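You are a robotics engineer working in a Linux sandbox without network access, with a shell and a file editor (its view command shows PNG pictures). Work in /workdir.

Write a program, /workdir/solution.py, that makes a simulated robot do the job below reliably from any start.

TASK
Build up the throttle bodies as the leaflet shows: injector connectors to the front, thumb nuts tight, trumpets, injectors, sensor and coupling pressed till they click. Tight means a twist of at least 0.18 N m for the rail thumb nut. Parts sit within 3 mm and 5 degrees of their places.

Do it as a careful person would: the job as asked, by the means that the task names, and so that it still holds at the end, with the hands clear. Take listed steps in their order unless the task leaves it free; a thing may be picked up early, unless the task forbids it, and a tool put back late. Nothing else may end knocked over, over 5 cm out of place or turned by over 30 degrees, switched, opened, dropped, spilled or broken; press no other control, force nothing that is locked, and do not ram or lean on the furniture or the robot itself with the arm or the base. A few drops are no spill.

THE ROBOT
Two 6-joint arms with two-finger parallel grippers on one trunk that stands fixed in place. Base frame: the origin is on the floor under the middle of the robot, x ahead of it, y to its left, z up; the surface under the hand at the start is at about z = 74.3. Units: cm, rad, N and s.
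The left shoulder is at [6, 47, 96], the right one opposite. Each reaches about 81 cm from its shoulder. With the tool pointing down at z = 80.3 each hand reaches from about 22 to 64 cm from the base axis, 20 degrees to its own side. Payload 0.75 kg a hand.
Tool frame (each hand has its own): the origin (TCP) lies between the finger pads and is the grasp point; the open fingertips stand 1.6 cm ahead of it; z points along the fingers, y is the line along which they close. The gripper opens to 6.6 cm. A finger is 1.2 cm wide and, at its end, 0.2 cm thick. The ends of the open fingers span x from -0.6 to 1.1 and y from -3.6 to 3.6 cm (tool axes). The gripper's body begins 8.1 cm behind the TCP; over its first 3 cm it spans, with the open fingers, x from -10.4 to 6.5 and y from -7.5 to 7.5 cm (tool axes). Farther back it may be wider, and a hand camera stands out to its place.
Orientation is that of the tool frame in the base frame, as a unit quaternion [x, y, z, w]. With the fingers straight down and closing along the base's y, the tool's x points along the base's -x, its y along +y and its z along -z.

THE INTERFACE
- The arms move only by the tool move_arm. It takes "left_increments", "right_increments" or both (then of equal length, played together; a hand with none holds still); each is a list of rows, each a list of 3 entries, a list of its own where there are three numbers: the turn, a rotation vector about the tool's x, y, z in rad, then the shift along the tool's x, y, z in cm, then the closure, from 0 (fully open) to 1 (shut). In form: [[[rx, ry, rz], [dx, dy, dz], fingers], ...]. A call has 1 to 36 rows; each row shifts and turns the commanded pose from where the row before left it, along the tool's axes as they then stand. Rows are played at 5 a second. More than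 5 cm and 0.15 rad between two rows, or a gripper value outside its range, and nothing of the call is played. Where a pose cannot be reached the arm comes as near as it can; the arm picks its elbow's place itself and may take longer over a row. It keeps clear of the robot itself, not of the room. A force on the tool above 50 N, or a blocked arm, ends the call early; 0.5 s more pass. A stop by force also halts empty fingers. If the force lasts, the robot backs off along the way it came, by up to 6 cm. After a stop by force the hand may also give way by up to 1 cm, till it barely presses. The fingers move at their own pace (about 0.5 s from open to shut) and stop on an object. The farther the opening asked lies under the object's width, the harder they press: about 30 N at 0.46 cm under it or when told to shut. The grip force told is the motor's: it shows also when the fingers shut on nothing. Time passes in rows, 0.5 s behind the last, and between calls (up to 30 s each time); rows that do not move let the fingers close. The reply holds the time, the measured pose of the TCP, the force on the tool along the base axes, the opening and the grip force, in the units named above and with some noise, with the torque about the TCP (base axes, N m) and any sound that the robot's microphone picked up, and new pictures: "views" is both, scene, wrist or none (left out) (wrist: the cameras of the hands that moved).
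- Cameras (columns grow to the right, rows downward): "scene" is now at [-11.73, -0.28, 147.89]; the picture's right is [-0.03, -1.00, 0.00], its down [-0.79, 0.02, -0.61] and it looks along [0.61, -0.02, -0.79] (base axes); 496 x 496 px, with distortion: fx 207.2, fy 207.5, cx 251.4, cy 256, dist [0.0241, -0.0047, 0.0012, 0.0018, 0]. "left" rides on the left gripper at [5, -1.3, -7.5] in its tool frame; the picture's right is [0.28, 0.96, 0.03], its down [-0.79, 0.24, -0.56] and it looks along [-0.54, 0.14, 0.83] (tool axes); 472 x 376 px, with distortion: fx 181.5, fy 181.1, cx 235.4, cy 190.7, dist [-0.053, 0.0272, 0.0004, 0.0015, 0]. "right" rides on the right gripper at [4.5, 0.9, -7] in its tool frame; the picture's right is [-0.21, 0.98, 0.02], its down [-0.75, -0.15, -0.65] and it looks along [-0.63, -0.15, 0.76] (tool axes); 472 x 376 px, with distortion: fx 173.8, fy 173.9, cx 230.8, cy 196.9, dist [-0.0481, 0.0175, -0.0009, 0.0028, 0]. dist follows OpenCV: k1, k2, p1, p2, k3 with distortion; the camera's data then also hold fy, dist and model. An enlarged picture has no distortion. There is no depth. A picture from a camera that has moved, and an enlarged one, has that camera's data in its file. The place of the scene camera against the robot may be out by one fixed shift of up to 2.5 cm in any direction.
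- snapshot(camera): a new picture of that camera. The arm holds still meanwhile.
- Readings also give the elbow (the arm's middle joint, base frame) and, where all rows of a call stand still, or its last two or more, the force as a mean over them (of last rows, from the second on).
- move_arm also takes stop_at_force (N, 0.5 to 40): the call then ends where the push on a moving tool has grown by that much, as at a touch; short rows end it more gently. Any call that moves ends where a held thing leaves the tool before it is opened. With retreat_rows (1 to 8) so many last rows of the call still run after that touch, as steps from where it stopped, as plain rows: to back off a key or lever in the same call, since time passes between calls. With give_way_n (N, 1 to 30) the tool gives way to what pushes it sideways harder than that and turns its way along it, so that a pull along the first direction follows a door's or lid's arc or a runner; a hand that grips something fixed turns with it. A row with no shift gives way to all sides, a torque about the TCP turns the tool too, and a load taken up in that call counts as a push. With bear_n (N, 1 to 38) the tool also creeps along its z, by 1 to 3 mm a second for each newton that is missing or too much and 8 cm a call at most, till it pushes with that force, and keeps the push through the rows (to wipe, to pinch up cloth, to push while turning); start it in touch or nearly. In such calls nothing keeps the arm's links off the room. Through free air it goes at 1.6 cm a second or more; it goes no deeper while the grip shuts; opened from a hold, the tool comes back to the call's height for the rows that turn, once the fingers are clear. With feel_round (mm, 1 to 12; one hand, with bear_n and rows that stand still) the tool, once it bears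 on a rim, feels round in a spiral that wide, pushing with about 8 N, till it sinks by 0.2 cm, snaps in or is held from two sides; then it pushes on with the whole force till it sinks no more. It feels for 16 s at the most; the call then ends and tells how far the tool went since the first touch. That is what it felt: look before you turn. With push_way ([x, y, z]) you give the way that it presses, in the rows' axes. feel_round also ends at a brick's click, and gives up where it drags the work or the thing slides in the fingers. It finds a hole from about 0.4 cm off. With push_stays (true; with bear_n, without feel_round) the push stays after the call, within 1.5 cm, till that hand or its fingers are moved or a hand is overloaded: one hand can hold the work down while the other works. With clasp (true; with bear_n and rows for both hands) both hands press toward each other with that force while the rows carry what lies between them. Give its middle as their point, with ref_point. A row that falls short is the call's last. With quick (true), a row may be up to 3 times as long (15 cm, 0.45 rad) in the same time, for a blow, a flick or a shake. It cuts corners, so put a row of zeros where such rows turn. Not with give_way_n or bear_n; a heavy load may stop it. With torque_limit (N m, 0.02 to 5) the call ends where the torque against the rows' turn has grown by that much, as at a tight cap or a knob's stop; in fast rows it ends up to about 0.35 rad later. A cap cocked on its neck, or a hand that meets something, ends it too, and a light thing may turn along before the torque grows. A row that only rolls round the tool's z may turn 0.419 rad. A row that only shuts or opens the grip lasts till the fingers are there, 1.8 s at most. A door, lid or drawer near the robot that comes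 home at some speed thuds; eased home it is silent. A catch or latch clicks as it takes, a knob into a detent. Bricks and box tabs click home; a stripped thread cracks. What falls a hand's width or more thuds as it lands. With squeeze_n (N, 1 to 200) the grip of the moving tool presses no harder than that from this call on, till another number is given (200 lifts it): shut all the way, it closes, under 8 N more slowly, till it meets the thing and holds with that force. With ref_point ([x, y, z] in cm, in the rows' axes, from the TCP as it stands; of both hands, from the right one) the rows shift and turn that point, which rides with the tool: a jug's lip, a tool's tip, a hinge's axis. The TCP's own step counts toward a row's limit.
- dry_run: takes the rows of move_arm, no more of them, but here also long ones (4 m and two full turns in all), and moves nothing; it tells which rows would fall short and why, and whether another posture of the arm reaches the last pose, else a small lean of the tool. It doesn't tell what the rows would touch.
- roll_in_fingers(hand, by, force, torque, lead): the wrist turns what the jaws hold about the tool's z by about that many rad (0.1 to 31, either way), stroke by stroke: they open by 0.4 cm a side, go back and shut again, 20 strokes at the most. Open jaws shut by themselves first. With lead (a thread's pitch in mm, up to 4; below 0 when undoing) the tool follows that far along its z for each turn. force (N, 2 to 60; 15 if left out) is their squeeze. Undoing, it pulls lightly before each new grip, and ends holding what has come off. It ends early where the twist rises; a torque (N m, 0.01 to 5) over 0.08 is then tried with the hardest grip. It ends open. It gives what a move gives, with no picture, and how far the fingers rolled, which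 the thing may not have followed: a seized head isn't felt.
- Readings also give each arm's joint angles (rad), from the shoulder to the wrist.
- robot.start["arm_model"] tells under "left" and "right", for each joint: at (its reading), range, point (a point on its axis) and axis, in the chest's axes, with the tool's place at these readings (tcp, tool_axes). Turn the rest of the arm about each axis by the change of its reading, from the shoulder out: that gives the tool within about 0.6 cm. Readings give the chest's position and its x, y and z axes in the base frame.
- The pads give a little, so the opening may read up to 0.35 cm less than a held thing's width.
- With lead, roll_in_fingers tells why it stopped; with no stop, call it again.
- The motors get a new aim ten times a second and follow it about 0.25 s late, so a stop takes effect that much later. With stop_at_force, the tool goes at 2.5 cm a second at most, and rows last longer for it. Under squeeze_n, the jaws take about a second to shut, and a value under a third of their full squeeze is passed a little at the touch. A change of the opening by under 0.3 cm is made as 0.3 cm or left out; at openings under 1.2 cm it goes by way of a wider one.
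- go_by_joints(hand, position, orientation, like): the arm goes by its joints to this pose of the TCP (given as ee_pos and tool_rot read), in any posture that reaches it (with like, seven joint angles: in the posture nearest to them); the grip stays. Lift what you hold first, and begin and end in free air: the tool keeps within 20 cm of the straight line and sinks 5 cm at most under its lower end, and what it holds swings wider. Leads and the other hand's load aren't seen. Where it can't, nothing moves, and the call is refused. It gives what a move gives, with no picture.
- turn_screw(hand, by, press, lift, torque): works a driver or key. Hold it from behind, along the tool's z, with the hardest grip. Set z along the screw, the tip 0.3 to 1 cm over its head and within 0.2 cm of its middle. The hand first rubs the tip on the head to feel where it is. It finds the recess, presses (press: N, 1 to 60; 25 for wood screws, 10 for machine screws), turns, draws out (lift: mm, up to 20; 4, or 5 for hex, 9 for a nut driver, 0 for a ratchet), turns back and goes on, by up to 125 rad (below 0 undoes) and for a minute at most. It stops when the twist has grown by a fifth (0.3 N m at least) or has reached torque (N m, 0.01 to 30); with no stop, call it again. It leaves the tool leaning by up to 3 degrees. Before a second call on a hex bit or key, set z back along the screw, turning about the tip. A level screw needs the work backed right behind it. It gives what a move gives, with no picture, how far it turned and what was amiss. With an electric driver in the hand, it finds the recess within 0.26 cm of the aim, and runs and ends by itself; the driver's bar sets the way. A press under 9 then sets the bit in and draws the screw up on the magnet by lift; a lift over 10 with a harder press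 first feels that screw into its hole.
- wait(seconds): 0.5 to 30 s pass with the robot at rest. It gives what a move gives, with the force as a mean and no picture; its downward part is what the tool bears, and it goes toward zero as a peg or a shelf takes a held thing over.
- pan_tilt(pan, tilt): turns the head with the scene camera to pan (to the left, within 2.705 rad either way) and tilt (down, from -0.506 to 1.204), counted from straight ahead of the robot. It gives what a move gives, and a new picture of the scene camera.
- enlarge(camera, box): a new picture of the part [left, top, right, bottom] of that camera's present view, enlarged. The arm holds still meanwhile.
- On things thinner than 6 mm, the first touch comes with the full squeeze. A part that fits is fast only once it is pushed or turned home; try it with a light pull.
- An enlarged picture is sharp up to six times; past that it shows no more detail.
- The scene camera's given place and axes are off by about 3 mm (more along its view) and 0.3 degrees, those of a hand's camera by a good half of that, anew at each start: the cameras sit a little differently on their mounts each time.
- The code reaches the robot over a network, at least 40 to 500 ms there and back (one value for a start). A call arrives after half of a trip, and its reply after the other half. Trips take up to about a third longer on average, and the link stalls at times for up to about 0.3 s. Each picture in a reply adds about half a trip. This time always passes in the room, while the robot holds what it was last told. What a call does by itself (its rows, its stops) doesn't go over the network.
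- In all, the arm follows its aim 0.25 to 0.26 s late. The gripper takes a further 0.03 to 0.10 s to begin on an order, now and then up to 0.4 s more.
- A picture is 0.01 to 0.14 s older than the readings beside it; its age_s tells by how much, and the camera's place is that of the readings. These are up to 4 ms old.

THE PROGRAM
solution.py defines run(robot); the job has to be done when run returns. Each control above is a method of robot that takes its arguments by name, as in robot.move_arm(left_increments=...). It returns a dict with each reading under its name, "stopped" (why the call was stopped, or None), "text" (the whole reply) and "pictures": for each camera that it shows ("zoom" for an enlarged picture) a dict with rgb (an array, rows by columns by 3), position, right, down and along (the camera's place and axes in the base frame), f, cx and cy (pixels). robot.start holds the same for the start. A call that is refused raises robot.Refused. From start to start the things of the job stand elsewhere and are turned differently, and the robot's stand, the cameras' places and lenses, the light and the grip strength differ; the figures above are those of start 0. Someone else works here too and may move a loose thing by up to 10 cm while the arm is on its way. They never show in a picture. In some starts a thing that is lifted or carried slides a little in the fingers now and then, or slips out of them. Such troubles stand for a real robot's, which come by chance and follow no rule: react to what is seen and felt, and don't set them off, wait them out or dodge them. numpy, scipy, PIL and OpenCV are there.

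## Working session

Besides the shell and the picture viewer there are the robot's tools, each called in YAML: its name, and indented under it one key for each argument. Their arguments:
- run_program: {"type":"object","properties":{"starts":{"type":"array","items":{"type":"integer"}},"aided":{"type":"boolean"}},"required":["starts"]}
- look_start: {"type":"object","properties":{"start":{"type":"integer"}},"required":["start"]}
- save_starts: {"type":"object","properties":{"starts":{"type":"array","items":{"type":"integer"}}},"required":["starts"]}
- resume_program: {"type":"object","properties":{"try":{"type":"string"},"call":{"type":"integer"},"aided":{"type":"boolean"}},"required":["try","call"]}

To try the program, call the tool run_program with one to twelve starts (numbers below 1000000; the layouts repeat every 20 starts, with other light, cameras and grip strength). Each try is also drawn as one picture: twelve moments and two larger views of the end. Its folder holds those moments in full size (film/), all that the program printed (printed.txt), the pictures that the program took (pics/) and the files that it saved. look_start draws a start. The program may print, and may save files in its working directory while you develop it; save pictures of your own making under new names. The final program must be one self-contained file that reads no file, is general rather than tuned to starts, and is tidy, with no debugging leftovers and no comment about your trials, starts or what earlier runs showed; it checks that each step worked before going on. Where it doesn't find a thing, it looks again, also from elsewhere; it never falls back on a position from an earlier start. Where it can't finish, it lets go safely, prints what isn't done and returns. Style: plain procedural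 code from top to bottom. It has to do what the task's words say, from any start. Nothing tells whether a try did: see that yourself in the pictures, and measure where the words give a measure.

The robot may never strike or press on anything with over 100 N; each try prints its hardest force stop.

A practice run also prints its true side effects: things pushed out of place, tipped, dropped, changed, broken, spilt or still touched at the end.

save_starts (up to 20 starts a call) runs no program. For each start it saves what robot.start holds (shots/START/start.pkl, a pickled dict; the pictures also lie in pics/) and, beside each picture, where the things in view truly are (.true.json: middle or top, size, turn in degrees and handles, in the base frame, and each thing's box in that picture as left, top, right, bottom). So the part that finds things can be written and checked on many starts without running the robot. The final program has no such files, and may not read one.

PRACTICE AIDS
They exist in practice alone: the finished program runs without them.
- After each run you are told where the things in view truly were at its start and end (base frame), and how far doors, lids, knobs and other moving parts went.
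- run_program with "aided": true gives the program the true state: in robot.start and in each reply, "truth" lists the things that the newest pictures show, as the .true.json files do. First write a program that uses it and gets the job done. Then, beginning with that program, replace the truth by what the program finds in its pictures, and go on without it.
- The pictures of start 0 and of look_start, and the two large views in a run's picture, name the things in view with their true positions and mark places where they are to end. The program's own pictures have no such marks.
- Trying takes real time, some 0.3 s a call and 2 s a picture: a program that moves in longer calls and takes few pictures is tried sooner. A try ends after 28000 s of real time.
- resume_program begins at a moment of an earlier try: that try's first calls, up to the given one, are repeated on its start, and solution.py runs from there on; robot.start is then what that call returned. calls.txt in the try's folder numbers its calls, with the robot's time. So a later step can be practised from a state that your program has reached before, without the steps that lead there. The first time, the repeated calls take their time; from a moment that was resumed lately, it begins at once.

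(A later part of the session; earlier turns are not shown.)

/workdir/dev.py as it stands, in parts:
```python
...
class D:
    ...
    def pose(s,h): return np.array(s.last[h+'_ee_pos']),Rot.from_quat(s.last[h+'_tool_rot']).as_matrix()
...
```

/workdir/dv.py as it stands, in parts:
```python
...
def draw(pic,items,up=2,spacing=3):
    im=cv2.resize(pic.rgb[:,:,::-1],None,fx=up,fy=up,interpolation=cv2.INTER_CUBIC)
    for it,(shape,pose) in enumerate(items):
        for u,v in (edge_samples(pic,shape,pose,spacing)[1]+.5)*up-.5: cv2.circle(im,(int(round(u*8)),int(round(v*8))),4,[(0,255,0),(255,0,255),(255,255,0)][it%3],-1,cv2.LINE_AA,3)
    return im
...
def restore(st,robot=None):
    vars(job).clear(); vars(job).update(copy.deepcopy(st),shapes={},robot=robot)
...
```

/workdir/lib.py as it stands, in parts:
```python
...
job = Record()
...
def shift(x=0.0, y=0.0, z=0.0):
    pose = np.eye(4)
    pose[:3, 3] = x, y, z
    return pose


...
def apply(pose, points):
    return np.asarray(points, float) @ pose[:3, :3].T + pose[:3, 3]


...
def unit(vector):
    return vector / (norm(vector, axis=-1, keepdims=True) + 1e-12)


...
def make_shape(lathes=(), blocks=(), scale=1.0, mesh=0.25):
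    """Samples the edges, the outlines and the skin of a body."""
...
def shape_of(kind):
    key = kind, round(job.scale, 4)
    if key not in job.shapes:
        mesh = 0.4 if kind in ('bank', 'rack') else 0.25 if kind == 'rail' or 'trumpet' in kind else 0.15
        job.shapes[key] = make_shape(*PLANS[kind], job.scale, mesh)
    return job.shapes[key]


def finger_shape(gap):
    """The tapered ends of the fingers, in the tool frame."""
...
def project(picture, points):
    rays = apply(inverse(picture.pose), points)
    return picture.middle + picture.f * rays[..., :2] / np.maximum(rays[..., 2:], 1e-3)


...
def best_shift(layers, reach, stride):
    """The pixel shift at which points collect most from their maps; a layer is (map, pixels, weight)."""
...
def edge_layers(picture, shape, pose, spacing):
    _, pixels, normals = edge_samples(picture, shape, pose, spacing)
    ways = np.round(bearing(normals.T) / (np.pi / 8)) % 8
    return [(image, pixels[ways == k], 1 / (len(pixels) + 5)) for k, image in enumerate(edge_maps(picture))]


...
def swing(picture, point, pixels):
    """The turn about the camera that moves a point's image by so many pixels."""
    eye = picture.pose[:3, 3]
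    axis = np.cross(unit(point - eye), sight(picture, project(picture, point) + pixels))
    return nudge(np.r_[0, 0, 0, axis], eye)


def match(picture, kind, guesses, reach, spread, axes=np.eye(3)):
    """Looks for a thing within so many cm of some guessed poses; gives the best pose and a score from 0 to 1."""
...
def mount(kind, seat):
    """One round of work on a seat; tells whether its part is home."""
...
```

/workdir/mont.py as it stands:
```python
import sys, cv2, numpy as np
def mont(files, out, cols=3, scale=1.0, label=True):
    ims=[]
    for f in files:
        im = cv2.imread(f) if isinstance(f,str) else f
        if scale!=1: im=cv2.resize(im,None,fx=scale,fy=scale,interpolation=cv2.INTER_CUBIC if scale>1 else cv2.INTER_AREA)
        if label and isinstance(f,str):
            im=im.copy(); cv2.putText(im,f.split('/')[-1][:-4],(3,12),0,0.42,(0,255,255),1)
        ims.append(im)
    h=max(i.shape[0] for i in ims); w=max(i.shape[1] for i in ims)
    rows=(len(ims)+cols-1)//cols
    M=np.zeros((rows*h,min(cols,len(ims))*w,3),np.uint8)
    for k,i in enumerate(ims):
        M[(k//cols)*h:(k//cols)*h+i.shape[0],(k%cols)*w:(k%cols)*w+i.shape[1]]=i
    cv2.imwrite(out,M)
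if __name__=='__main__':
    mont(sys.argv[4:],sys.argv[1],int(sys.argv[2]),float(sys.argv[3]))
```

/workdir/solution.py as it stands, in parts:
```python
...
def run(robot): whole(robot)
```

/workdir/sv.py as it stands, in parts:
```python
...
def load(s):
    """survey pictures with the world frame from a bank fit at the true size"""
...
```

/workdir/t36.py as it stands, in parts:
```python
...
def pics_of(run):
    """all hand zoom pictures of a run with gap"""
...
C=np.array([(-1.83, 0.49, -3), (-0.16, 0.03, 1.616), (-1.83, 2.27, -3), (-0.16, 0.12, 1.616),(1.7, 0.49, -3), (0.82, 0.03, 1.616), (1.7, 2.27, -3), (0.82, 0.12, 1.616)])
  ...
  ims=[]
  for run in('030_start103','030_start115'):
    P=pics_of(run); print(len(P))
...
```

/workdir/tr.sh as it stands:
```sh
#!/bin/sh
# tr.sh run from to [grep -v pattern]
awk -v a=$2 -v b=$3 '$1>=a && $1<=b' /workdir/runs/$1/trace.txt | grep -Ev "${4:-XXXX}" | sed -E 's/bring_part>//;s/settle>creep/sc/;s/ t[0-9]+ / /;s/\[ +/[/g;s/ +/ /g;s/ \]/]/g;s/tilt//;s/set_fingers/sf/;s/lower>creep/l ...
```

View /workdir/tmp/a.png

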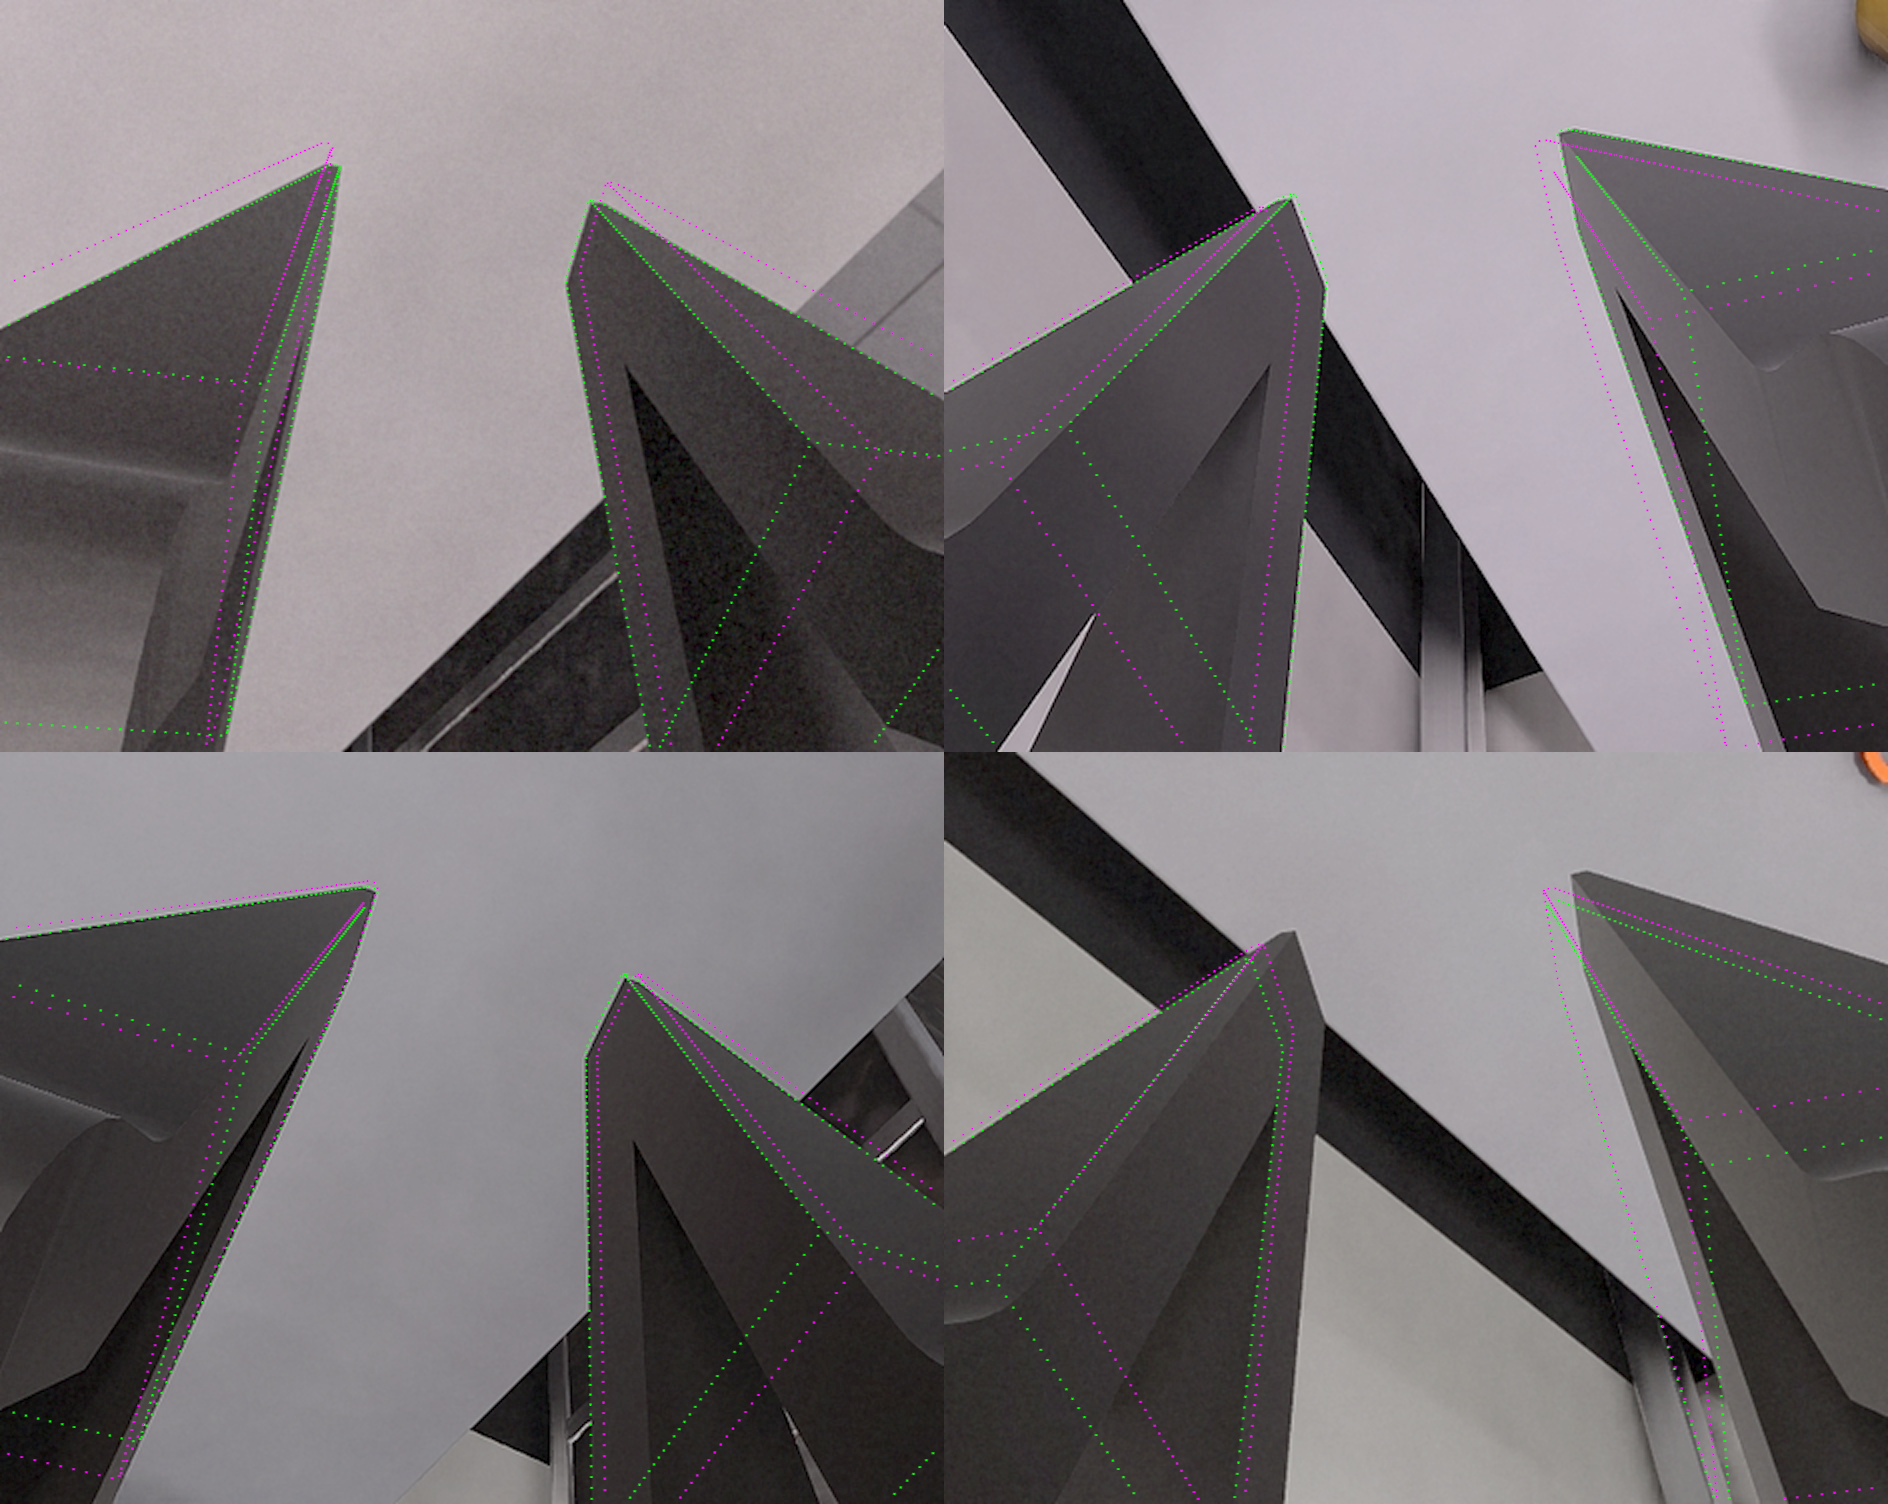

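```bash
cd /workdir && cat > t37.py <<'E'
from t36 import *
F={s:make_shape([],[(C*(1,s,1),'k')]) for s in(1,-1)}
tip=np.array([0.33,0.05,1.616])
for run in('030_start103','030_start115'):
    P=pics_of(run)
    for h in HANDS:
        rows=[]; cnt={}
        for p in P:
            if p.camera!=h or p.gf>3: continue
            key=round(p.gap*2)
            if cnt.get(key,0)>=4: continue
            eye=p.pose[:3,3]; res=[]
            for s in(1,-1):
                g=shift(y=s*p.gap/2); t=apply(g,tip*(1,s,1)); uv=project(p,t)
                if not(25<uv[0]<447 and 5<uv[1]<330): break
                px,sc=best_shift(edge_layers(p,F[s],g,3),0.5*p.f/10,1)
                g=shift(*(apply(swing(p,t,px),t)-t))@g
                w=unit(t-eye); u=unit(np.cross(w,[0,1,0])); ax=np.c_[u,np.cross(w,u),w]
                g,q,_=fit([p],F[s],g,[.3,.3,.001,1e-4,1e-4,1e-4],ax,reaches=(4,3,2,2))
                if q<.35: break
                r=apply(g,tip*(1,s,1))-eye; res.append((r[1]/np.hypot(r[0],r[2]),np.arctan2(r[0],r[2])))
            if len(res)==2: rows.append((p.gap,res[0][0]-res[1][0],(res[0][0]+res[1][0])/2,res[0][1],res[1][1])); cnt[key]=cnt.get(key,0)+1
        R=np.array(rows); k=np.ones(len(R),bool)
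        for it in range(4):
            a,b=np.polyfit(R[k,1],R[k,0],1); e=R[:,0]-a*R[:,1]-b; k=abs(e)<max(.06,2*e[k].std())
        D0=np.hypot(*(tip-job.arms[h].mount[:3,3])[[0,2]])
        print(run,h,'n',k.sum(),len(R),'D-D0 %.2f offset %.3f rms %.3f'%(a-D0,-b,e[k].std()), 'gaps',sorted(set(R[k,0].round(1))))
        print('   e',[(round(g,2),round(x,2)) for g,x in sorted(zip(R[:,0],e))][::2])
E
python3 t37.py | sed 's/np.float64//g;s/[()]//g' | cut -c1-260
```

```text
030_start103 left n 14 16 D-D0 0.69 offset 0.164 rms 0.014 gaps [3.0, 3.4, 4.5, 5.5, 6.6]
   e [2.49, 0.1, 3.0, -0.01, 3.0, 0.0, 4.5, -0.0, 5.49, -0.03, 5.52, -0.0, 6.6, -0.0, 6.6, 0.01]
030_start103 right n 12 14 D-D0 -0.17 offset -0.051 rms 0.027 gaps [0.2, 2.5, 5.5, 6.5]
   e [0.21, -0.1, 0.24, 0.02, 2.52, -0.03, 5.49, -0.03, 5.49, -0.02, 6.54, 0.01, 6.54, 0.03]
030_start115 left n 19 19 D-D0 0.14 offset 0.084 rms 0.020 gaps [2.6, 3.0, 3.5, 3.8, 4.5, 5.4, 5.5, 6.6]
   e [2.56, 0.06, 3.02, -0.02, 3.02, -0.01, 3.76, -0.02, 3.76, -0.01, 4.52, 0.01, 5.45, -0.01, 5.51, -0.0, 6.55, 0.01, 6.55, 0.01]
030_start115 right n 20 22 D-D0 -0.08 offset 0.070 rms 0.015 gaps [0.2, 1.8, 3.4, 3.8, 5.4, 5.5, 6.6]
   e [0.18, 0.01, 0.2, -0.15, 1.84, -0.03, 1.84, -0.01, 2.56, 0.07, 3.83, -0.02, 3.83, -0.0, 5.45, -0.02, 5.45, -0.0, 6.55, 0.0, 6.55, 0.01]
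```

```bash
cd /workdir && cat > t38.py <<'E'
from t36 import *
def fs(gap,share,off=.035):
    c=C.copy(); c[0::2]=c[1::2]+share*(c[0::2]-c[1::2])
    return make_shape([], [((c + (0, gap / 2+off, 0)) * (1, side, 1), 'k') for side in (1, -1)],mesh=.15)
for run in('030_start103','030_start115'):
    P=pics_of(run)
    for h in HANDS:
        n=0
        for p in P:
            if p.camera!=h or p.gap<6: continue
            uv=project(p,np.array([[.3,3.4,1.6],[.3,-3.4,1.6]]))
            if not((uv[:,0]>20)&(uv[:,0]<450)&(uv[:,1]<340)).all(): continue
            out=[]
            for share in(1,.4):
                sh=fs(p.gap,share); t=FINGERTIP; g=np.eye(4)
                px,sc=best_shift(edge_layers(p,sh,g,3),0.6*p.f/10,1)
                g=shift(*(apply(swing(p,t,px),t)-t))@g
                g,q,_=fit([p],sh,g,[0.2, 0.2, 0.4, 0.003, 0.003, 0.003],expected=np.eye(4),reaches=(8,6,4,3,2,2))
                d=apply(g,t)-t; out.append((d,round(d@unit(t-p.pose[:3,3]),2),round(q,2)))
            print(run[-3:],h,p.f,*out)
E
python3 t38.py | sed 's/np.float64//g;s/array//g;s/[()]//g' | cut -c1-260
```

```text
103 left 301.4 [-0.34, -0.03,  0.05], 0.2, 0.49 [-0.28, -0.13,  0.07], 0.18, 0.36
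103 left 279.1 [-0.28, -0.14,  0.07], 0.17, 0.49 [-0.28, -0.14,  0.07], 0.17, 0.34
103 left 296.8 [-0.28, -0.13,  0.08], 0.18, 0.54 [-0.23, -0.18, -0.02], 0.06, 0.32
103 left 316.5 [-0.28, -0.06, -0.16], -0.02, 0.36 [-0.28, -0.13,  0.09], 0.19, 0.4
103 right 314.9 [-0.05,  0.22,  0.25], 0.21, 0.78 [-0.05,  0.22,  0.25], 0.21, 0.46
103 right 280.2 [-0.05,  0.22,  0.24], 0.2, 0.72 [-0.04,  0.22,  0.23], 0.19, 0.47
103 right 302.0 [-0.05,  0.23,  0.25], 0.21, 0.73 [-0.05,  0.23,  0.23], 0.19, 0.43
103 right 312.5 [-0.05,  0.22,  0.24], 0.2, 0.68 [-0.05,  0.22,  0.23], 0.2, 0.43
115 left 303.2 [-0.18, -0.01,  0.28], 0.33, 0.76 [-0.17, -0.02,  0.23], 0.27, 0.51
115 left 266.5 [-0.17, -0.  ,  0.24], 0.29, 0.6 [-0.16, -0.01,  0.22], 0.26, 0.42
115 left 287.7 [-0.18, -0.01,  0.28], 0.32, 0.81 [-0.16, -0.02,  0.2 ], 0.25, 0.49
115 left 302.7 [-0.18, -0.01,  0.29], 0.34, 0.74 [-0.16, -0.02,  0.22], 0.26, 0.47
115 left 159.3 [-0.15, -0.02,  0.19], 0.23, 0.48 [-0.15, -0.02,  0.17], 0.21, 0.42
115 left 159.3 [-0.16, -0.02,  0.21], 0.25, 0.55 [-0.14, -0.03,  0.16], 0.2, 0.47
115 left 159.3 [-0.15, -0.03,  0.21], 0.25, 0.56 [-0.15, -0.04,  0.17], 0.21, 0.49
115 left 159.3 [-0.15, -0.03,  0.19], 0.24, 0.54 [-0.15, -0.03,  0.18], 0.22, 0.49
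115 right 291.4 [0.04, 0.29, 0.14], 0.07, 0.79 [0.02, 0.27, 0.11], 0.06, 0.39
115 right 260.3 [0.03, 0.27, 0.13], 0.07, 0.58 [0.03, 0.27, 0.09], 0.04, 0.33
115 right 277.1 [0.02, 0.29, 0.16], 0.1, 0.68 [0.03, 0.29, 0.16], 0.09, 0.4
115 right 286.5 [0.02, 0.28, 0.19], 0.12, 0.69 [0.02, 0.28, 0.14], 0.08, 0.38
```

```bash
cd /workdir && python3 -c "
import glob,os,numpy as np
for run in('030_start103','030_start115'):
    calls={int(l.split()[0]):(float(l.split()[1]),l.split()[3]) for l in open(f'runs/{run}/calls.txt')}
    M=[(int(f[-8:-4]),os.path.getmtime(f)) for f in sorted(glob.glob(f'runs/{run}/m0*.pkl')+glob.glob(f'runs/{run}/m1*.pkl'))]
    A=[];b=[]
    for (n0,t0),(n1,t1) in zip(M,M[1:]):
        e=sum(calls[k][1].startswith('enl') for k in range(n0+1,n1+1)); A.append((calls[n1][0]-calls[n0][0],e,n1-n0-e)); b.append(t1-t0)
    A=np.array(A); x=np.linalg.lstsq(A,np.array(b),rcond=None)[0]; print(run,x,A.sum(0),sum(b))
"; ./tr.sh 030_start103 1074 1175 "pick>settle|draw_off|insert>settle" | cut -c1-125
```

```text
030_start103 [ 2.01633315  0.09237624 -0.34329456] [2261.7  321.   872. ] 3650.502986431122
030_start115 [0.17519607 3.26616954 3.21201477] [2745.5  686.   952. ] 5135.478436946869
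1075 survey>park>travel r - p[58.6 2.07 26.33] [-0. 0.2] yaw-110.6 F[0 1 4] gap5.52 g0.1 T-0.04 
1078 SEE survey s bank [0.39 0.09 -0.01 -0. -0.01 0.11] q 0.69
1079 pick>travel r - p[23.25 17.15 7.56] [-7.1 12.2] yaw-60.6 F[2 1 3] gap6.6 g0.1 T-0.01 
1080 SEE see_loose r short trumpet [-0.33 0.01 0.33 -0.57 0.93 -0.2] q 0.75
1084 pick>sf r - p[23.03 17.72 3.02] [-6.9 13.6] yaw-61.0 F[-1 0 5] gap5.19 g32.8 T-0.02 
1085 pick>creep r short trumpet p[23.09 17.34 2.66] [-0.5 0.8] yaw89.1 F[5 3 -5] gap5.19 g32.6 T0.03 
1086 SEE see_load r short trumpet [0.02 -0.07 -0.16 0.11 -0.63 0.33] q 0.78
1087 insert>travel r short trumpet p[-7.11 2.13 9.62] [1. -0.4] yaw120.1 F[2 2 3] gap5.19 g32.8 T-0.01 
1088 SEE see_bank r bank [-0.39 -0.18 0.09 -0.84 -0.02 0.12] q 0.61
1089 SEE see_load r short trumpet [0. 0.01 -0.06 -0.1 -0.32 0.48] q 0.79
1097 insert>lo r short trumpet p[-7.16 2.04 7.75] [0.3 -0.] yaw120.1 F[-4 -8 0] gap5.19 g32.8 T0.03 
1098 insert>lo r short trumpet p[-7.11 2.06 7.28] [-0. 0.2] yaw120.1 F[-7 -14 -2] gap5.19 g32.7 T-0.03 
1099 insert>lo r short trumpet p[-7.22 2.13 7.19] [-0.1 -0.1] yaw120.1 F[-1 -1 2] gap5.19 g33.3 T0.03 
1100 insert>lo r short trumpet p[-7.33 2.18 7.01] [0.2 -0.3] yaw120.1 F[2 2 3] gap5.19 g32.8 T-0.04 
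1101 insert>lo r short trumpet p[-7.35 2.19 6.93] [0.4 -0.2] yaw119.7 F[2 4 5] gap5.19 g32.7 T0.01 
1102 insert>lo r short trumpet p[-7.35 2.19 6.91] [0.4 -0.2] yaw119.7 F[-1 -1 4] gap5.19 g33.0 T-0.02 
1107 inspect>park>travel r - p[58.78 2. 25.55] [-0.8 -0.] yaw-110.9 F[1 0 4] gap6.6 g0.1 T-0.01 
1108 inspect>travel l - p[-7.26 1.93 14.97] [0.8 1.4] yaw-143.7 F[0 -1 4] gap5.52 g0.1 T-0.01 
1109 SEE see_bank l bank [0.01 -0.22 0.11 -0.03 0.41 0.24] q 0.63
1110 SEE inspect l short trumpet [0.01 -0.05 0.28 -0.09 1. 0.1] q 0.67
1110 SITS short trumpet [-7.3 2.16 7.19] [0.3 0.8] 119.8
1111 push_home>sc l - p[-7.41 2.06 11.48] [0.9 1.3] yaw-143.9 F[1 -1 4] gap4.02 g0.1 T0.01 
1112 push_home>sc l - p[-7.38 2. 11.19] [0.8 0.8] yaw-144.4 F[0 1 2] gap4.02 g0.0 T0.0 
1113 push_home>sc l - p[-7.33 2.04 11.21] [0.9 0.9] yaw-144.1 F[1 -1 -4] gap4.02 g0.0 T0.03 
1114 push_home>sc l - p[-7.1 2.34 11.65] [1.9 1.8] yaw-143.9 F[5 -8 -1] gap4.02 g0.1 T-0.02 
1115 push_home>sc l - p[-7.28 2.28 11.61] [1.4 1.7] yaw-143.9 F[-1 1 1] gap4.02 g0.0 T0.01 
1116 push_home>lo l - p[-7.3 2.21 11.35] [1.2 1.6] yaw-143.9 F[-2 3 1] gap4.02 g0.1 T0.03 
1117 push_home>lo l - p[-7.42 2.16 11.01] [1. 1.2] yaw-143.9 F[-2 1 2] gap4.02 g0.1 T0.0 
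1118 push_home>lo l - p[-7.28 2.2 10.7] [0.8 1.4] yaw-143.9 F[-2 2 2] gap4.02 g0.1 T0.0 
1119 push_home>lo l - p[-7.19 2.17 10.54] [1.5 0.9] yaw-144.4 F[-2 1 4] gap4.02 g0.4 T-0.03 
1120 push_home>lo l - p[-7.17 2.2 10.52] [1.5 1.] yaw-144.0 F[-3 3 7] gap4.05 g0.9 T0.0 
1121 push_home>lo l - p[-7.1 2.11 10.41] [1.2 1.] yaw-144.0 F[-7 5 10] gap4.02 g0.1 T0.02 
1122 EVENT move_arm {'heard': 'snap'} 
1122 push_home>press l - p[-7.14 2.19 10.42] [1.1 1.2] yaw-144.4 F[-5 5 16] gap4.05 g0.2 T-0.09 snap
1123 push_home>press l - p[-7.15 2.19 10.42] [0.9 1.] yaw-144.4 F[-8 8 11] gap4.05 g1.1 T-0.07 
1126 MARK 11
1128 survey>park>travel l - p[-58.18 3.74 26.49] [0.1 0.3] yaw-71.4 F[1 1 4] gap3.24 g0.0 T0.01 
1131 SEE survey s bank [0.43 0.46 -0.01 0.01 -0.01 -0.42] q 0.65
1132 pick>travel r - p[47.85 13.42 9.85] [0.1 8.4] yaw-90.7 F[1 0 3] gap6.6 g0.1 T0.0 
1133 SEE see_loose r long trumpet [-0.28 0.2 0.33 -0.49 0.66 0.02] q 0.73
1139 pick>sf r - p[47.73 13.77 5.1] [0.6 7.5] yaw-90.4 F[-4 0 2] gap5.19 g33.0 T0.0 
1140 pick>creep r long trumpet p[47.75 13.65 2.66] [-0.6 0.2] yaw89.2 F[4 1 -6] gap5.19 g32.6 T-0.05 
1141 SEE see_load r long trumpet [-0.04 -0. 0.12 0.01 0.01 -0.01] q 0.69
1142 insert>travel r long trumpet p[-0.12 1.96 9.59] [1.2 -0.2] yaw150.1 F[1 2 2] gap5.19 g32.9 T-0.04 
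1143 SEE see_bank r bank [-0.42 -0.19 0.28 -0.62 0.01 -0.29] q 0.53
1144 SEE see_load r long trumpet [-0.03 -0.02 0.03 -0.22 -0.29 0.41] q 0.56
1153 insert>lo r long trumpet p[0.27 2.02 7.77] [-0.2 0.] yaw150.0 F[-5 -7 0] gap5.19 g32.7 T-0.01 
1154 insert>lo r long trumpet p[-0.01 2.12 7.58] [0.2 -0.3] yaw150.0 F[0 -1 1] gap5.19 g32.8 T0.0 
1155 insert>lo r long trumpet p[0.03 2. 7.09] [0. 0.2] yaw150.0 F[-5 -9 -1] gap5.19 g33.0 T-0.01 
1156 insert>lo r long trumpet p[0.04 2.06 6.81] [-0.2 0.2] yaw149.9 F[-4 -5 2] gap5.19 g32.8 T0.01 
1157 insert>lo r long trumpet p[-0.13 2.17 6.73] [0.2 -0.] yaw150.0 F[-3 -3 3] gap5.19 g33.1 T-0.01 
1158 insert>lo r long trumpet p[-0.15 2.25 6.7] [0. -0.7] yaw149.9 F[-7 -10 3] gap5.19 g33.7 T0.02 
1163 inspect>park>travel r - p[58.54 2.35 25.42] [-0.8 0.] yaw-110.8 F[1 0 4] gap6.6 g0.0 T0.0 
1164 inspect>travel l - p[-0.18 1.93 17.04] [1.4 1.2] yaw-147.9 F[2 -2 3] gap5.52 g0.0 T0.0 
1165 SEE see_bank l bank [-0.02 -0.17 0.3 0.51 -0.1 0.66] q 0.48
1165 PRINT Trying again: the bank is not where it was
1166 recover>relax l - p[-0.25 1.87 17.06] [1.1 1.1] yaw-147.9 F[0 0 0] gap5.52 g0.0 T0.01 
1167 recover>sf l - p[-0.23 1.89 17.1] [1.2 1.1] yaw-147.9 F[-2 3 -2] gap6.6 g0.1 T-0.02 
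1168 recover>glide l - p[-0.32 1.82 17.89] [0.7 1.3] yaw-147.9 F[0 1 -5] gap6.6 g0.1 T-0.01 
1171 inspect>travel l - p[-0.2 2.05 17.09] [1.7 1.3] yaw-147.8 F[0 -2 3] gap5.49 g0.0 T0.0 
1172 SEE see_bank l bank [-0.01 -0.12 0.33 0.32 -0.13 0.72] q 0.46
1172 PRINT Trying again: the bank is not where it was
1173 recover>relax l - p[-0.24 2.02 17.07] [1.5 1.3] yaw-147.8 F[2 -2 0] gap5.49 g0.2 T0.0 
1174 recover>sf l - p[-0.11 2.05 17.01] [1.9 1.4] yaw-147.8 F[4 -6 2] gap6.6 g0.1 T-0.03 
1175 recover>glide l - p[-0.1 2.03 17.85] [1.8 1.3] yaw-147.6 F[0 0 -4] gap6.6 g0.0 T0.05 
```

```bash
cd /workdir && cat > rec.py <<'E'
from dv import *
import glob
def recs(run,who=None,kind=None):
    S=pickle.load(open(f'runs/{run}/log.pkl','rb'))['states']; restore(S[list(S)[0]][1])
    for f in sorted(glob.glob(f'runs/{run}/m[0-9]*.pkl')):
        r=pickle.load(open(f,'rb'))
        if (who and r.who not in who) or (kind and r.kind!=kind): continue
        job.scale=r.scale; job.greys=r.greys
        r.pic.screens=[(shape_of(k),p) for k,p in r.things]
        if r.tool is not None: r.pic.screens.append((finger_shape(r.gap-.1),r.tool))
        yield r
E
cat > t39.py <<'E'
from rec import *
ims=[]
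for r in recs('030_start103',['see_bank']):
    if r.n in(799,850,887,1088,1109,1143,1165,424,515):
        a,k=r.args; qs=[match(r.pic,'bank',[shift(*d)@r.guesses[0]],*a,**k)[1] for d in((0,0,0),(3,0,0),(0,3.5,0),(0,7.2,0),(-5,-5,0))]
        print(r.n,np.round(qs,2))
        if r.n>1100: ims.append(draw(r.pic,[(shape_of('bank'),r.pose)],1.3,5)[::-1,::-1])
mont(ims,'tmp/a.png',3)
E
rm -f tmp/a.png; python3 t39.py
```

```text
424 [0.61 0.33 0.3  0.53 0.31]
515 [0.69 0.29 0.43 0.39 0.19]
799 [0.61 0.26 0.23 0.53 0.51]
850 [0.65 0.4  0.29 0.56 0.19]
887 [0.56 0.32 0.33 0.6  0.2 ]
1088 [0.61 0.28 0.27 0.43 0.31]
1109 [0.63 0.27 0.28 0.48 0.21]
1143 [0.53 0.3  0.31 0.45 0.27]
1165 [0.48 0.32 0.22 0.55 0.2 ]
```

View /workdir/tmp/a.png

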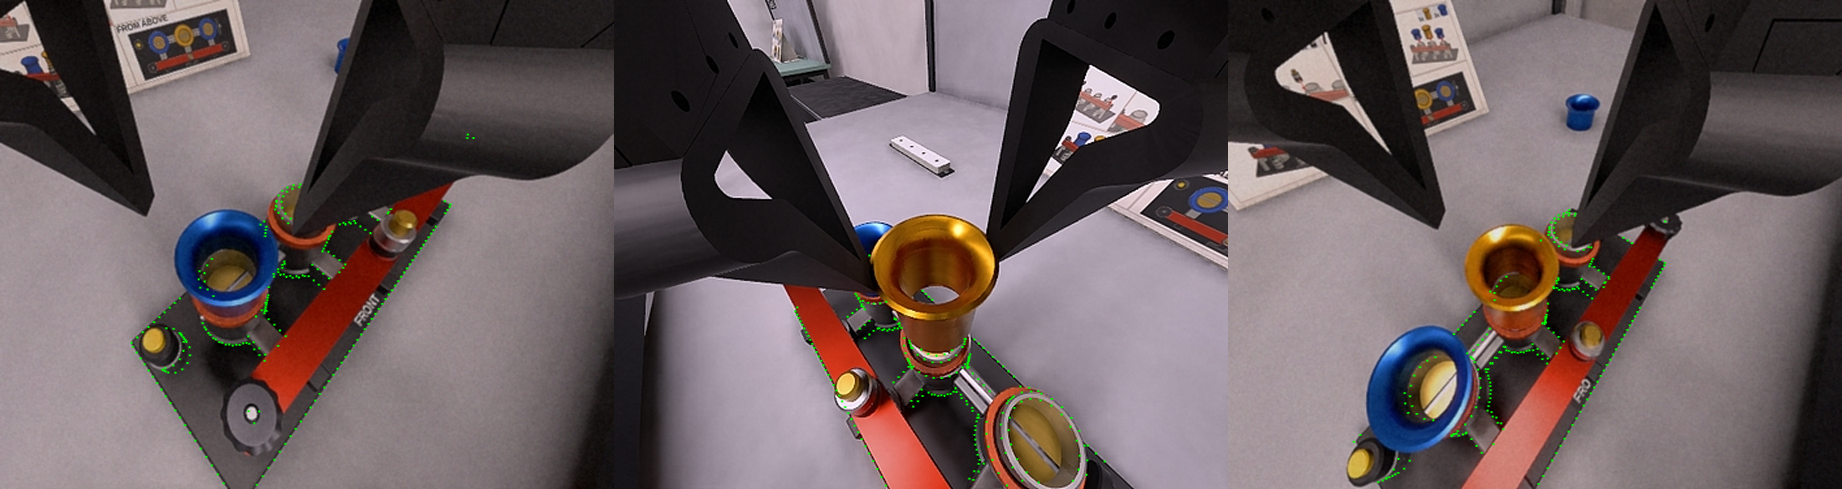

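```bash
cd /workdir && grep "SITS ring" runs/030_start103/trace.txt; cat > t40.py <<'E'
from rec import *
ims=[]
for r in recs('030_start103',['inspect'],'ring'):
    ims.append(draw(r.pic,[(shape_of('ring'),r.pose)],1.3,7)[::-1,::-1])
mont(ims,'tmp/a.png',3)
E
rm -f tmp/a.png; python3 t40.py; ./tr.sh 030_start115 1083 1200 | cut -c1-110 | head -50
```

```text
821 SITS ring [-6.99  2.14  6.7 ] [5.  6.8] 120.5
851 SITS ring [-7.32  2.17  5.85] [0.2 0.8] 120.2
888 SITS ring [0.22 1.96 6.55] [-18.9  -8.3] 119.5
911 SITS ring [0.01 2.16 5.58] [-10.8  -7.1] 120.0
933 SITS ring [-0.19  2.15  5.64] [-0.1 -2.6] 120.0
1073 SITS ring [7.13 2.01 5.91] [-2.7 -0.4] 90.0
1083 SEE see_load r ring [0.44 -0.04 0.5 -0.65 -0.49 -0.13] q 0.11
1083 PRINT Trying again: the ring is not in the fingers as it should be
1085 recover>relax r ring p[46.05 15.41 2.49] [-0.2 0.5] yaw89.0 F[-4 -1 -1] gap0.18 g1.1 T-0.02 
1086 SEE see_load r ring [0.36 0.02 0.44 -2.77 -1.03 -0.64] q 0.11
1087 recover>glide r - p[47.95 15.08 11.46] [3.9 14.4] yaw-105.3 F[-1 0 -5] gap0.18 g1.0 T0.04 
1089 survey>park>travel r - p[57.76 0.46 26.13] [0. -0.] yaw-111.1 F[1 0 2] gap0.18 g1.8 T0.02 
1092 SEE survey s bank [0. -0. 0.01 0.01 -0.01 -0.01] q 0.73
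1095 survey>travel l - p[-10.99 8.11 22.94] [4.7 5.] yaw-135.6 F[6 -6 3] gap3.02 g0.0 T-0.02 
1101 survey>park>travel l - p[-58.61 2.43 26.05] [0.1 -0.3] yaw-70.7 F[4 0 2] gap3.02 g0.2 T0.0 
1102 survey>travel r - p[10.46 7.67 22.19] [-4. 3.8] yaw-46.7 F[1 1 3] gap0.18 g1.5 T0.0 
1108 survey>park>travel r - p[57.91 0.42 26.38] [0.3 -0.] yaw-111.3 F[2 0 3] gap0.18 g1.3 T0.03 
1109 survey>travel l - p[-19.65 -8.82 22.12] [-1.7 -0.] yaw178.6 F[0 0 4] gap3.02 g0.0 T0.05 
1118 survey>park>travel l - p[-58.76 2.59 26.41] [-0.2 0.] yaw-70.9 F[0 0 3] gap3.02 g0.1 T-0.02 
1119 survey>travel r - p[18.32 -9.49 22.32] [1.7 0.2] yaw-1.1 F[1 0 3] gap0.18 g1.3 T0.0 
1123 survey>park>travel r - p[57.57 0.51 26.22] [-0.1 0.1] yaw-111.5 F[1 0 4] gap0.16 g1.5 T0.02 
1124 survey>travel l - p[-31.49 21.2 23.15] [2.5 7.] yaw-108.5 F[8 -3 3] gap3.02 g0.0 T0.03 
1127 survey>park>travel l - p[-58.67 2.39 25.63] [0.3 -0.7] yaw-70.7 F[4 2 3] gap3.02 g0.0 T-0.03 
1128 survey>travel r - p[31.18 19.92 22.09] [-1.9 6.1] yaw-73.7 F[2 1 3] gap0.18 g1.3 T-0.05 
1136 survey>park>travel r - p[57.85 0.53 25.97] [0.1 -0.3] yaw-111.3 F[2 0 3] gap0.18 g1.6 T0.01 
1137 survey>travel l - p[-56.34 4.7 22.31] [-0. -1.8] yaw-90.9 F[1 0 4] gap3.02 g0.0 T-0.01 
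1139 survey>park>travel l - p[-58.68 2.5 25.78] [0.3 -0.5] yaw-70.8 F[2 1 2] gap3.02 g0.1 T-0.05 
1140 survey>travel r - p[55.59 2.92 22.29] [0.1 -1.7] yaw-91.1 F[1 0 3] gap0.18 g1.2 T-0.05 
1145 survey>park>travel r - p[57.64 0.5 26.22] [0. -0.1] yaw-111.3 F[2 -1 3] gap0.18 g2.0 T0.03 
1145 PRINT Trying again: no ring is to be found
1150 SEE survey s bank [-0. -0. 0.01 0.02 -0.01 0.01] q 0.74
1153 survey>travel l - p[-11.1 8.14 22.55] [4.3 4.3] yaw-135.6 F[9 -7 3] gap3.02 g0.0 T-0.03 
1159 survey>park>travel l - p[-58.69 2.51 25.83] [0.2 -0.5] yaw-70.8 F[3 0 3] gap3.02 g0.0 T-0.02 
1160 survey>travel r - p[10.35 7.73 22.23] [-4. 4.2] yaw-46.6 F[2 1 3] gap0.18 g1.3 T0.03 
1166 survey>park>travel r - p[57.49 0.32 25.97] [-0.3 -0.1] yaw-111.3 F[2 0 4] gap0.18 g1.5 T0.0 
1167 survey>travel l - p[-19.67 -9.01 22.24] [-2. 0.1] yaw179.0 F[1 0 4] gap3.02 g0.1 T-0.03 
1174 survey>park>travel l - p[-58.79 2.46 26.24] [-0.1 0.] yaw-71.1 F[1 0 4] gap3.02 g0.0 T-0.03 
1175 survey>travel r - p[18.21 -9.71 22.18] [1.7 0.1] yaw-1.2 F[1 1 3] gap0.18 g1.7 T-0.02 
1180 survey>park>travel r - p[57.86 0.63 26.31] [0.4 0.3] yaw-111.2 F[2 0 3] gap0.18 g1.2 T0.01 
1181 survey>travel l - p[-31.5 21.21 22.57] [2.5 6.7] yaw-108.8 F[11 -4 3] gap3.02 g0.1 T0.05 
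1183 survey>park>travel l - p[-58.93 2.76 25.69] [0.3 -0.2] yaw-71.1 F[3 2 2] gap3.02 g0.0 T-0.03 
1184 survey>travel r - p[30.99 20.02 22.08] [-2.1 6.5] yaw-73.4 F[2 0 3] gap0.18 g2.0 T0.01 
1191 survey>park>travel r - p[57.84 0.46 26.19] [0.5 -0.1] yaw-111.2 F[2 0 3] gap0.18 g1.1 T-0.03 
1192 survey>travel l - p[-56.42 4.7 22.29] [0.4 -1.7] yaw-91.1 F[-1 0 4] gap3.02 g0.1 T0.01 
1194 survey>park>travel l - p[-58.61 2.64 25.83] [0.1 -0.3] yaw-70.8 F[1 1 2] gap3.02 g0.2 T0.03 
1195 survey>travel r - p[55.56 2.94 22.43] [0. -1.4] yaw-91.1 F[0 0 4] gap0.18 g1.2 T0.0 
1199 survey>park>travel r - p[57.88 0.59 26.31] [-0.3 0.4] yaw-111.4 F[1 0 3] gap0.18 g0.9 T-0.02 
1199 PRINT Trying again: no ring is to be found
```

View /workdir/tmp/a.png

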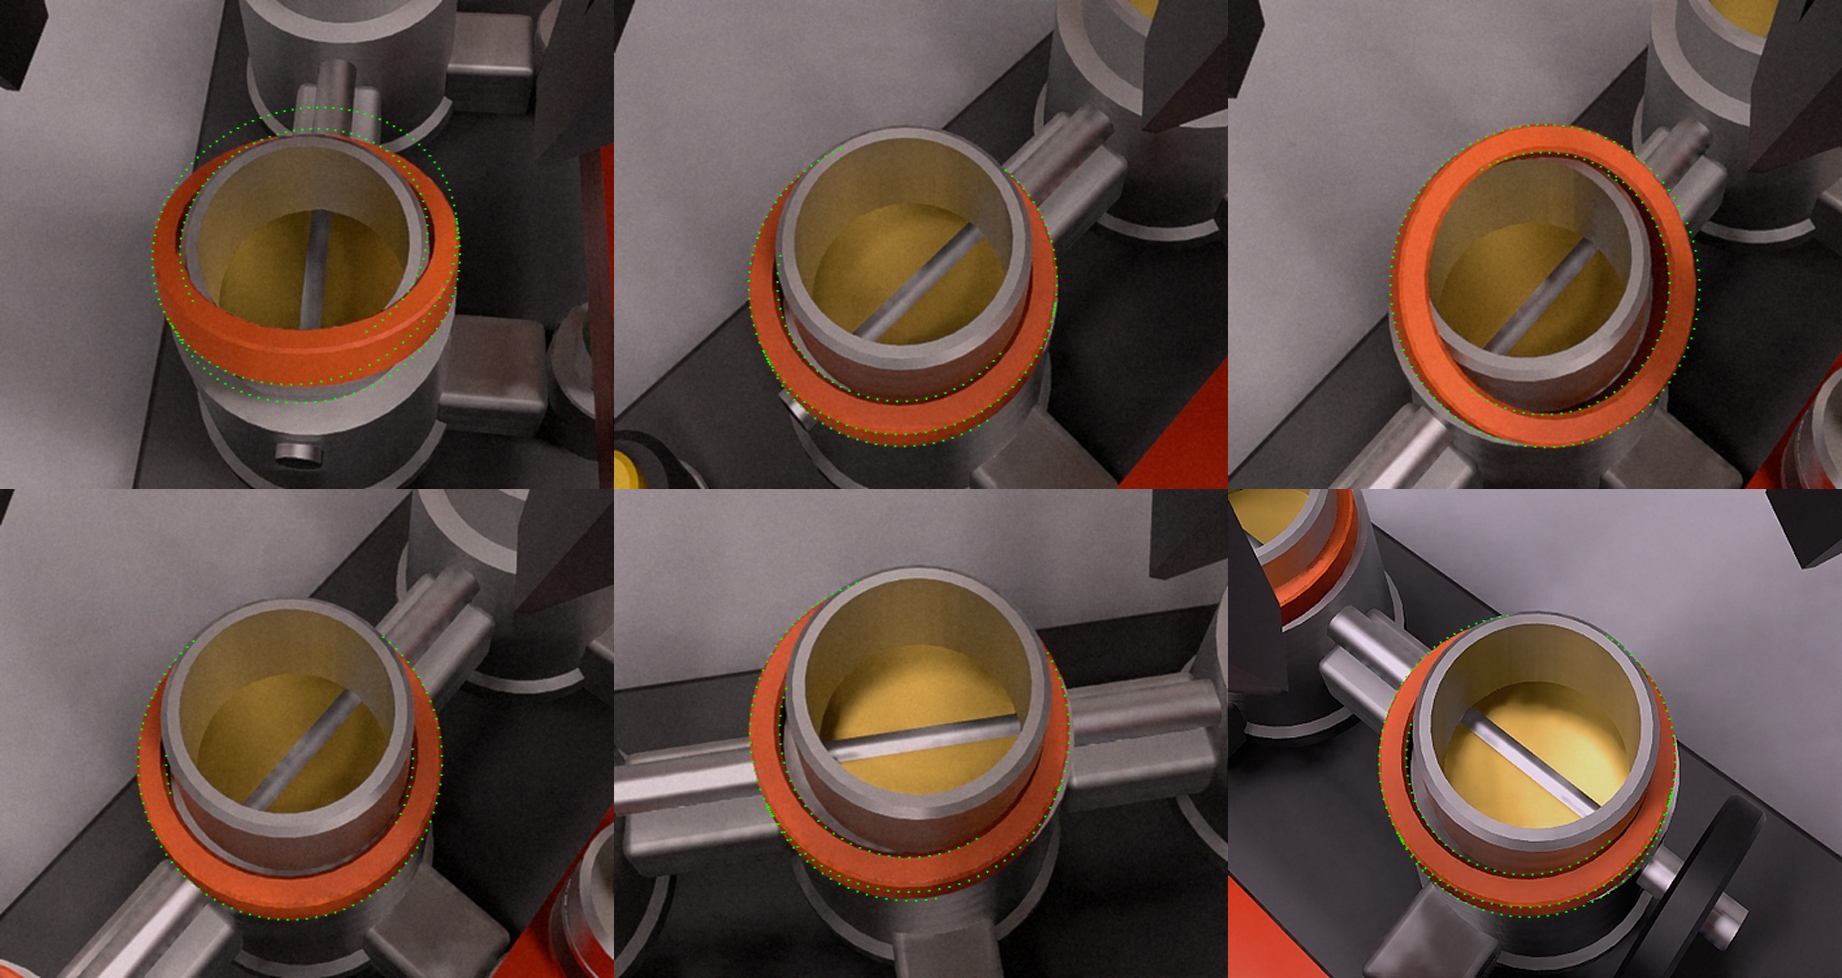

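```bash
cd /workdir && ./tr.sh 030_start115 951 1082 "survey>|pick>settle" | cut -c1-110 | head -30; ./tr.sh 030_start115 90 112 | cut -c1-120; python3 -c "
import glob
from mont import mont
run='030_start115'
calls=[l.split() for l in open(f'runs/{run}/calls.txt')]
en=[int(c[0]) for c in calls if c[3].startswith('enlarge')]
fs=sorted(glob.glob(f'runs/{run}/pics/*_zoom.png'),key=lambda f:int(f.split('/')[-1].split('_')[0]))
d=dict(zip(en,fs))
mont([d[n] for n in en if n in(1090,1092,1093,1094,1103,1104,1105,1120,1121,1129,1130,1141,1142,1143,1144)],'tmp/a.png',5,.75)
"
```

```text
955 SEE survey s bank [0.38 -0.08 0.01 0.02 -0.01 0.34] q 0.74
1008 pick>travel r - p[27.44 17.45 5.32] [-3.5 13.5] yaw-76.1 F[1 0 3] gap4.55 g0.0 T-0.02 
1009 SEE see_loose r ring [-0.37 0.05 0.02 0.11 0.17 0.03] q 0.94
1014 pick>relax r - p[27.17 17.71 0.81] [-3.2 14.1] yaw-75.9 F[-4 -1 1] gap1.85 g0.0 T-0.01 
1015 pick>sf r - p[27.12 17.74 0.87] [-3.3 14.1] yaw-75.9 F[-5 -1 1] gap0.2 g2.8 T-0.04 
1016 pick>creep r ring p[25.18 17.24 2.18] [-0.1 0.1] yaw89.1 F[3 2 -4] gap0.2 g1.8 T0.05 
1017 SEE see_load r ring [0.23 0.17 0.23 -4.17 -1.67 -1.15] q 0.1
1017 PRINT Trying again: the ring is not in the fingers as it should be
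1019 recover>relax r ring p[25.21 17.27 2.2] [-0.2 0.1] yaw89.0 F[-4 -3 -2] gap0.2 g2.0 T-0.01 
1020 SEE see_load r ring [0.19 0.17 0.17 -5.48 0.53 -1.31] q 0.09
1021 recover>glide r - p[26.93 17.87 11.15] [-3.5 14.2] yaw-76.0 F[1 0 -4] gap0.2 g1.7 T0.01 
1026 SEE survey s bank [-0. -0. 0.01 0.02 -0.01 -0.01] q 0.74
1074 EVENT move_arm {'heard': 'thud'} 
1074 pick>travel r - p[47.6 14.54 5.47] [3.4 13.2] yaw-105.6 F[2 -1 2] gap4.46 g0.1 T-0.03 thud
1075 SEE see_loose r ring [-0.44 -0.08 0.14 -0.24 0.45 -0.22] q 0.87
1080 pick>relax r - p[48.23 14.82 0.96] [4.5 14.1] yaw-105.7 F[-5 0 -1] gap1.76 g0.1 T0.08 
1081 pick>sf r - p[48.16 15.01 1.03] [4.3 14.5] yaw-105.9 F[-2 1 0] gap0.18 g1.2 T-0.03 
1082 pick>creep r ring p[46.04 15.4 2.48] [-0.2 0.5] yaw89.0 F[7 0 -4] gap0.18 g1.6 T0.05 
90 SEE identify nut [43.7 29.3 74.9] up 1.0 q 0.81
91 set_aside>pick>travel r - p[-1.91 -21.7 5.12] [0.2 -0.5] yaw-55.4 F[0 2 2] gap4.55 g0.1 T-0.02 
92 SEE see_loose r ring [-0.59 0.3 0.1 0.22 -0.54 -0.08] q 0.85
93 pick>sc r - p[-2.49 -22.09 2.95] [0.5 -0.5] yaw-55.9 F[-1 -3 3] gap1.85 g0.1 T-0.02 
94 pick>sc r - p[-2.51 -21.84 1.22] [0.5 0.4] yaw-55.6 F[0 0 2] gap1.85 g0.0 T-0.01 
95 pick>sc r - p[-2.52 -21.85 0.85] [0.9 0.5] yaw-55.6 F[-2 -4 11] gap1.84 g0.0 T0.07 
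96 set_aside>pick>relax r - p[-2.51 -21.85 0.84] [1. 0.6] yaw-55.7 F[-2 -5 -1] gap1.85 g0.0 T0.01 
97 set_aside>pick>sf r - p[-2.47 -21.85 0.86] [1.1 0.6] yaw-55.8 F[-1 -2 -1] gap0.22 g0.8 T-0.03 
98 set_aside>pick>creep r ring p[-0.75 -20.76 2.37] [0. -0.2] yaw64.2 F[0 -1 -4] gap0.22 g1.1 T-0.04 
99 SEE see_load r ring [-0.36 0.15 -0.49 1.66 -1.73 0.05] q 0.48
100 set_aside>put_down>travel r ring p[21.09 -20.91 2.47] [0.2 -0.1] yaw34.2 F[2 2 2] gap0.23 g0.4 T0.0 
101 put_down>sc r ring p[21.32 -20.91 0.84] [-0.1 0.2] yaw34.3 F[-2 -1 2] gap0.23 g1.0 T0.03 
102 put_down>lo r ring p[21.4 -20.85 0.38] [-0.3 0.2] yaw34.4 F[-4 -3 2] gap0.23 g1.7 T-0.01 
103 put_down>lo r ring p[21.34 -20.72 0.05] [-0.1 -0.3] yaw34.2 F[-4 -4 3] gap0.23 g0.7 T0.1 
104 put_down>lo r ring p[21.19 -20.72 -0.25] [0.4 -0.] yaw34.3 F[-3 -3 2] gap0.23 g0.8 T0.03 
105 put_down>lo r ring p[21.19 -20.55 -0.45] [0. -0.6] yaw34.4 F[-1 -2 5] gap0.23 g0.9 T0.0 
106 put_down>lo r ring p[21.19 -20.52 -0.47] [0. -0.7] yaw34.2 F[-5 -4 10] gap0.22 g0.6 T0.06 
107 put_down>draw_off>relax r ring p[21.18 -20.41 -0.37] [-0. -0.7] yaw34.2 F[-4 -3 0] gap0.23 g1.4 T-0.01 
108 put_down>draw_off>sf r - p[19.58 -20.46 0.92] [0.5 -2.2] yaw-85.7 F[-3 -2 0] gap1.84 g0.2 T-0.06 
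109 put_down>draw_off>creep r - p[19.58 -20.44 4.19] [0.3 -2.1] yaw-85.8 F[2 0 -4] gap1.84 g0.1 T0.0 
110 survey>park>travel r - p[52.95 -38.48 26.21] [0.2 0.] yaw-135.7 F[2 0 2] gap1.84 g0.0 T-0.03 
```

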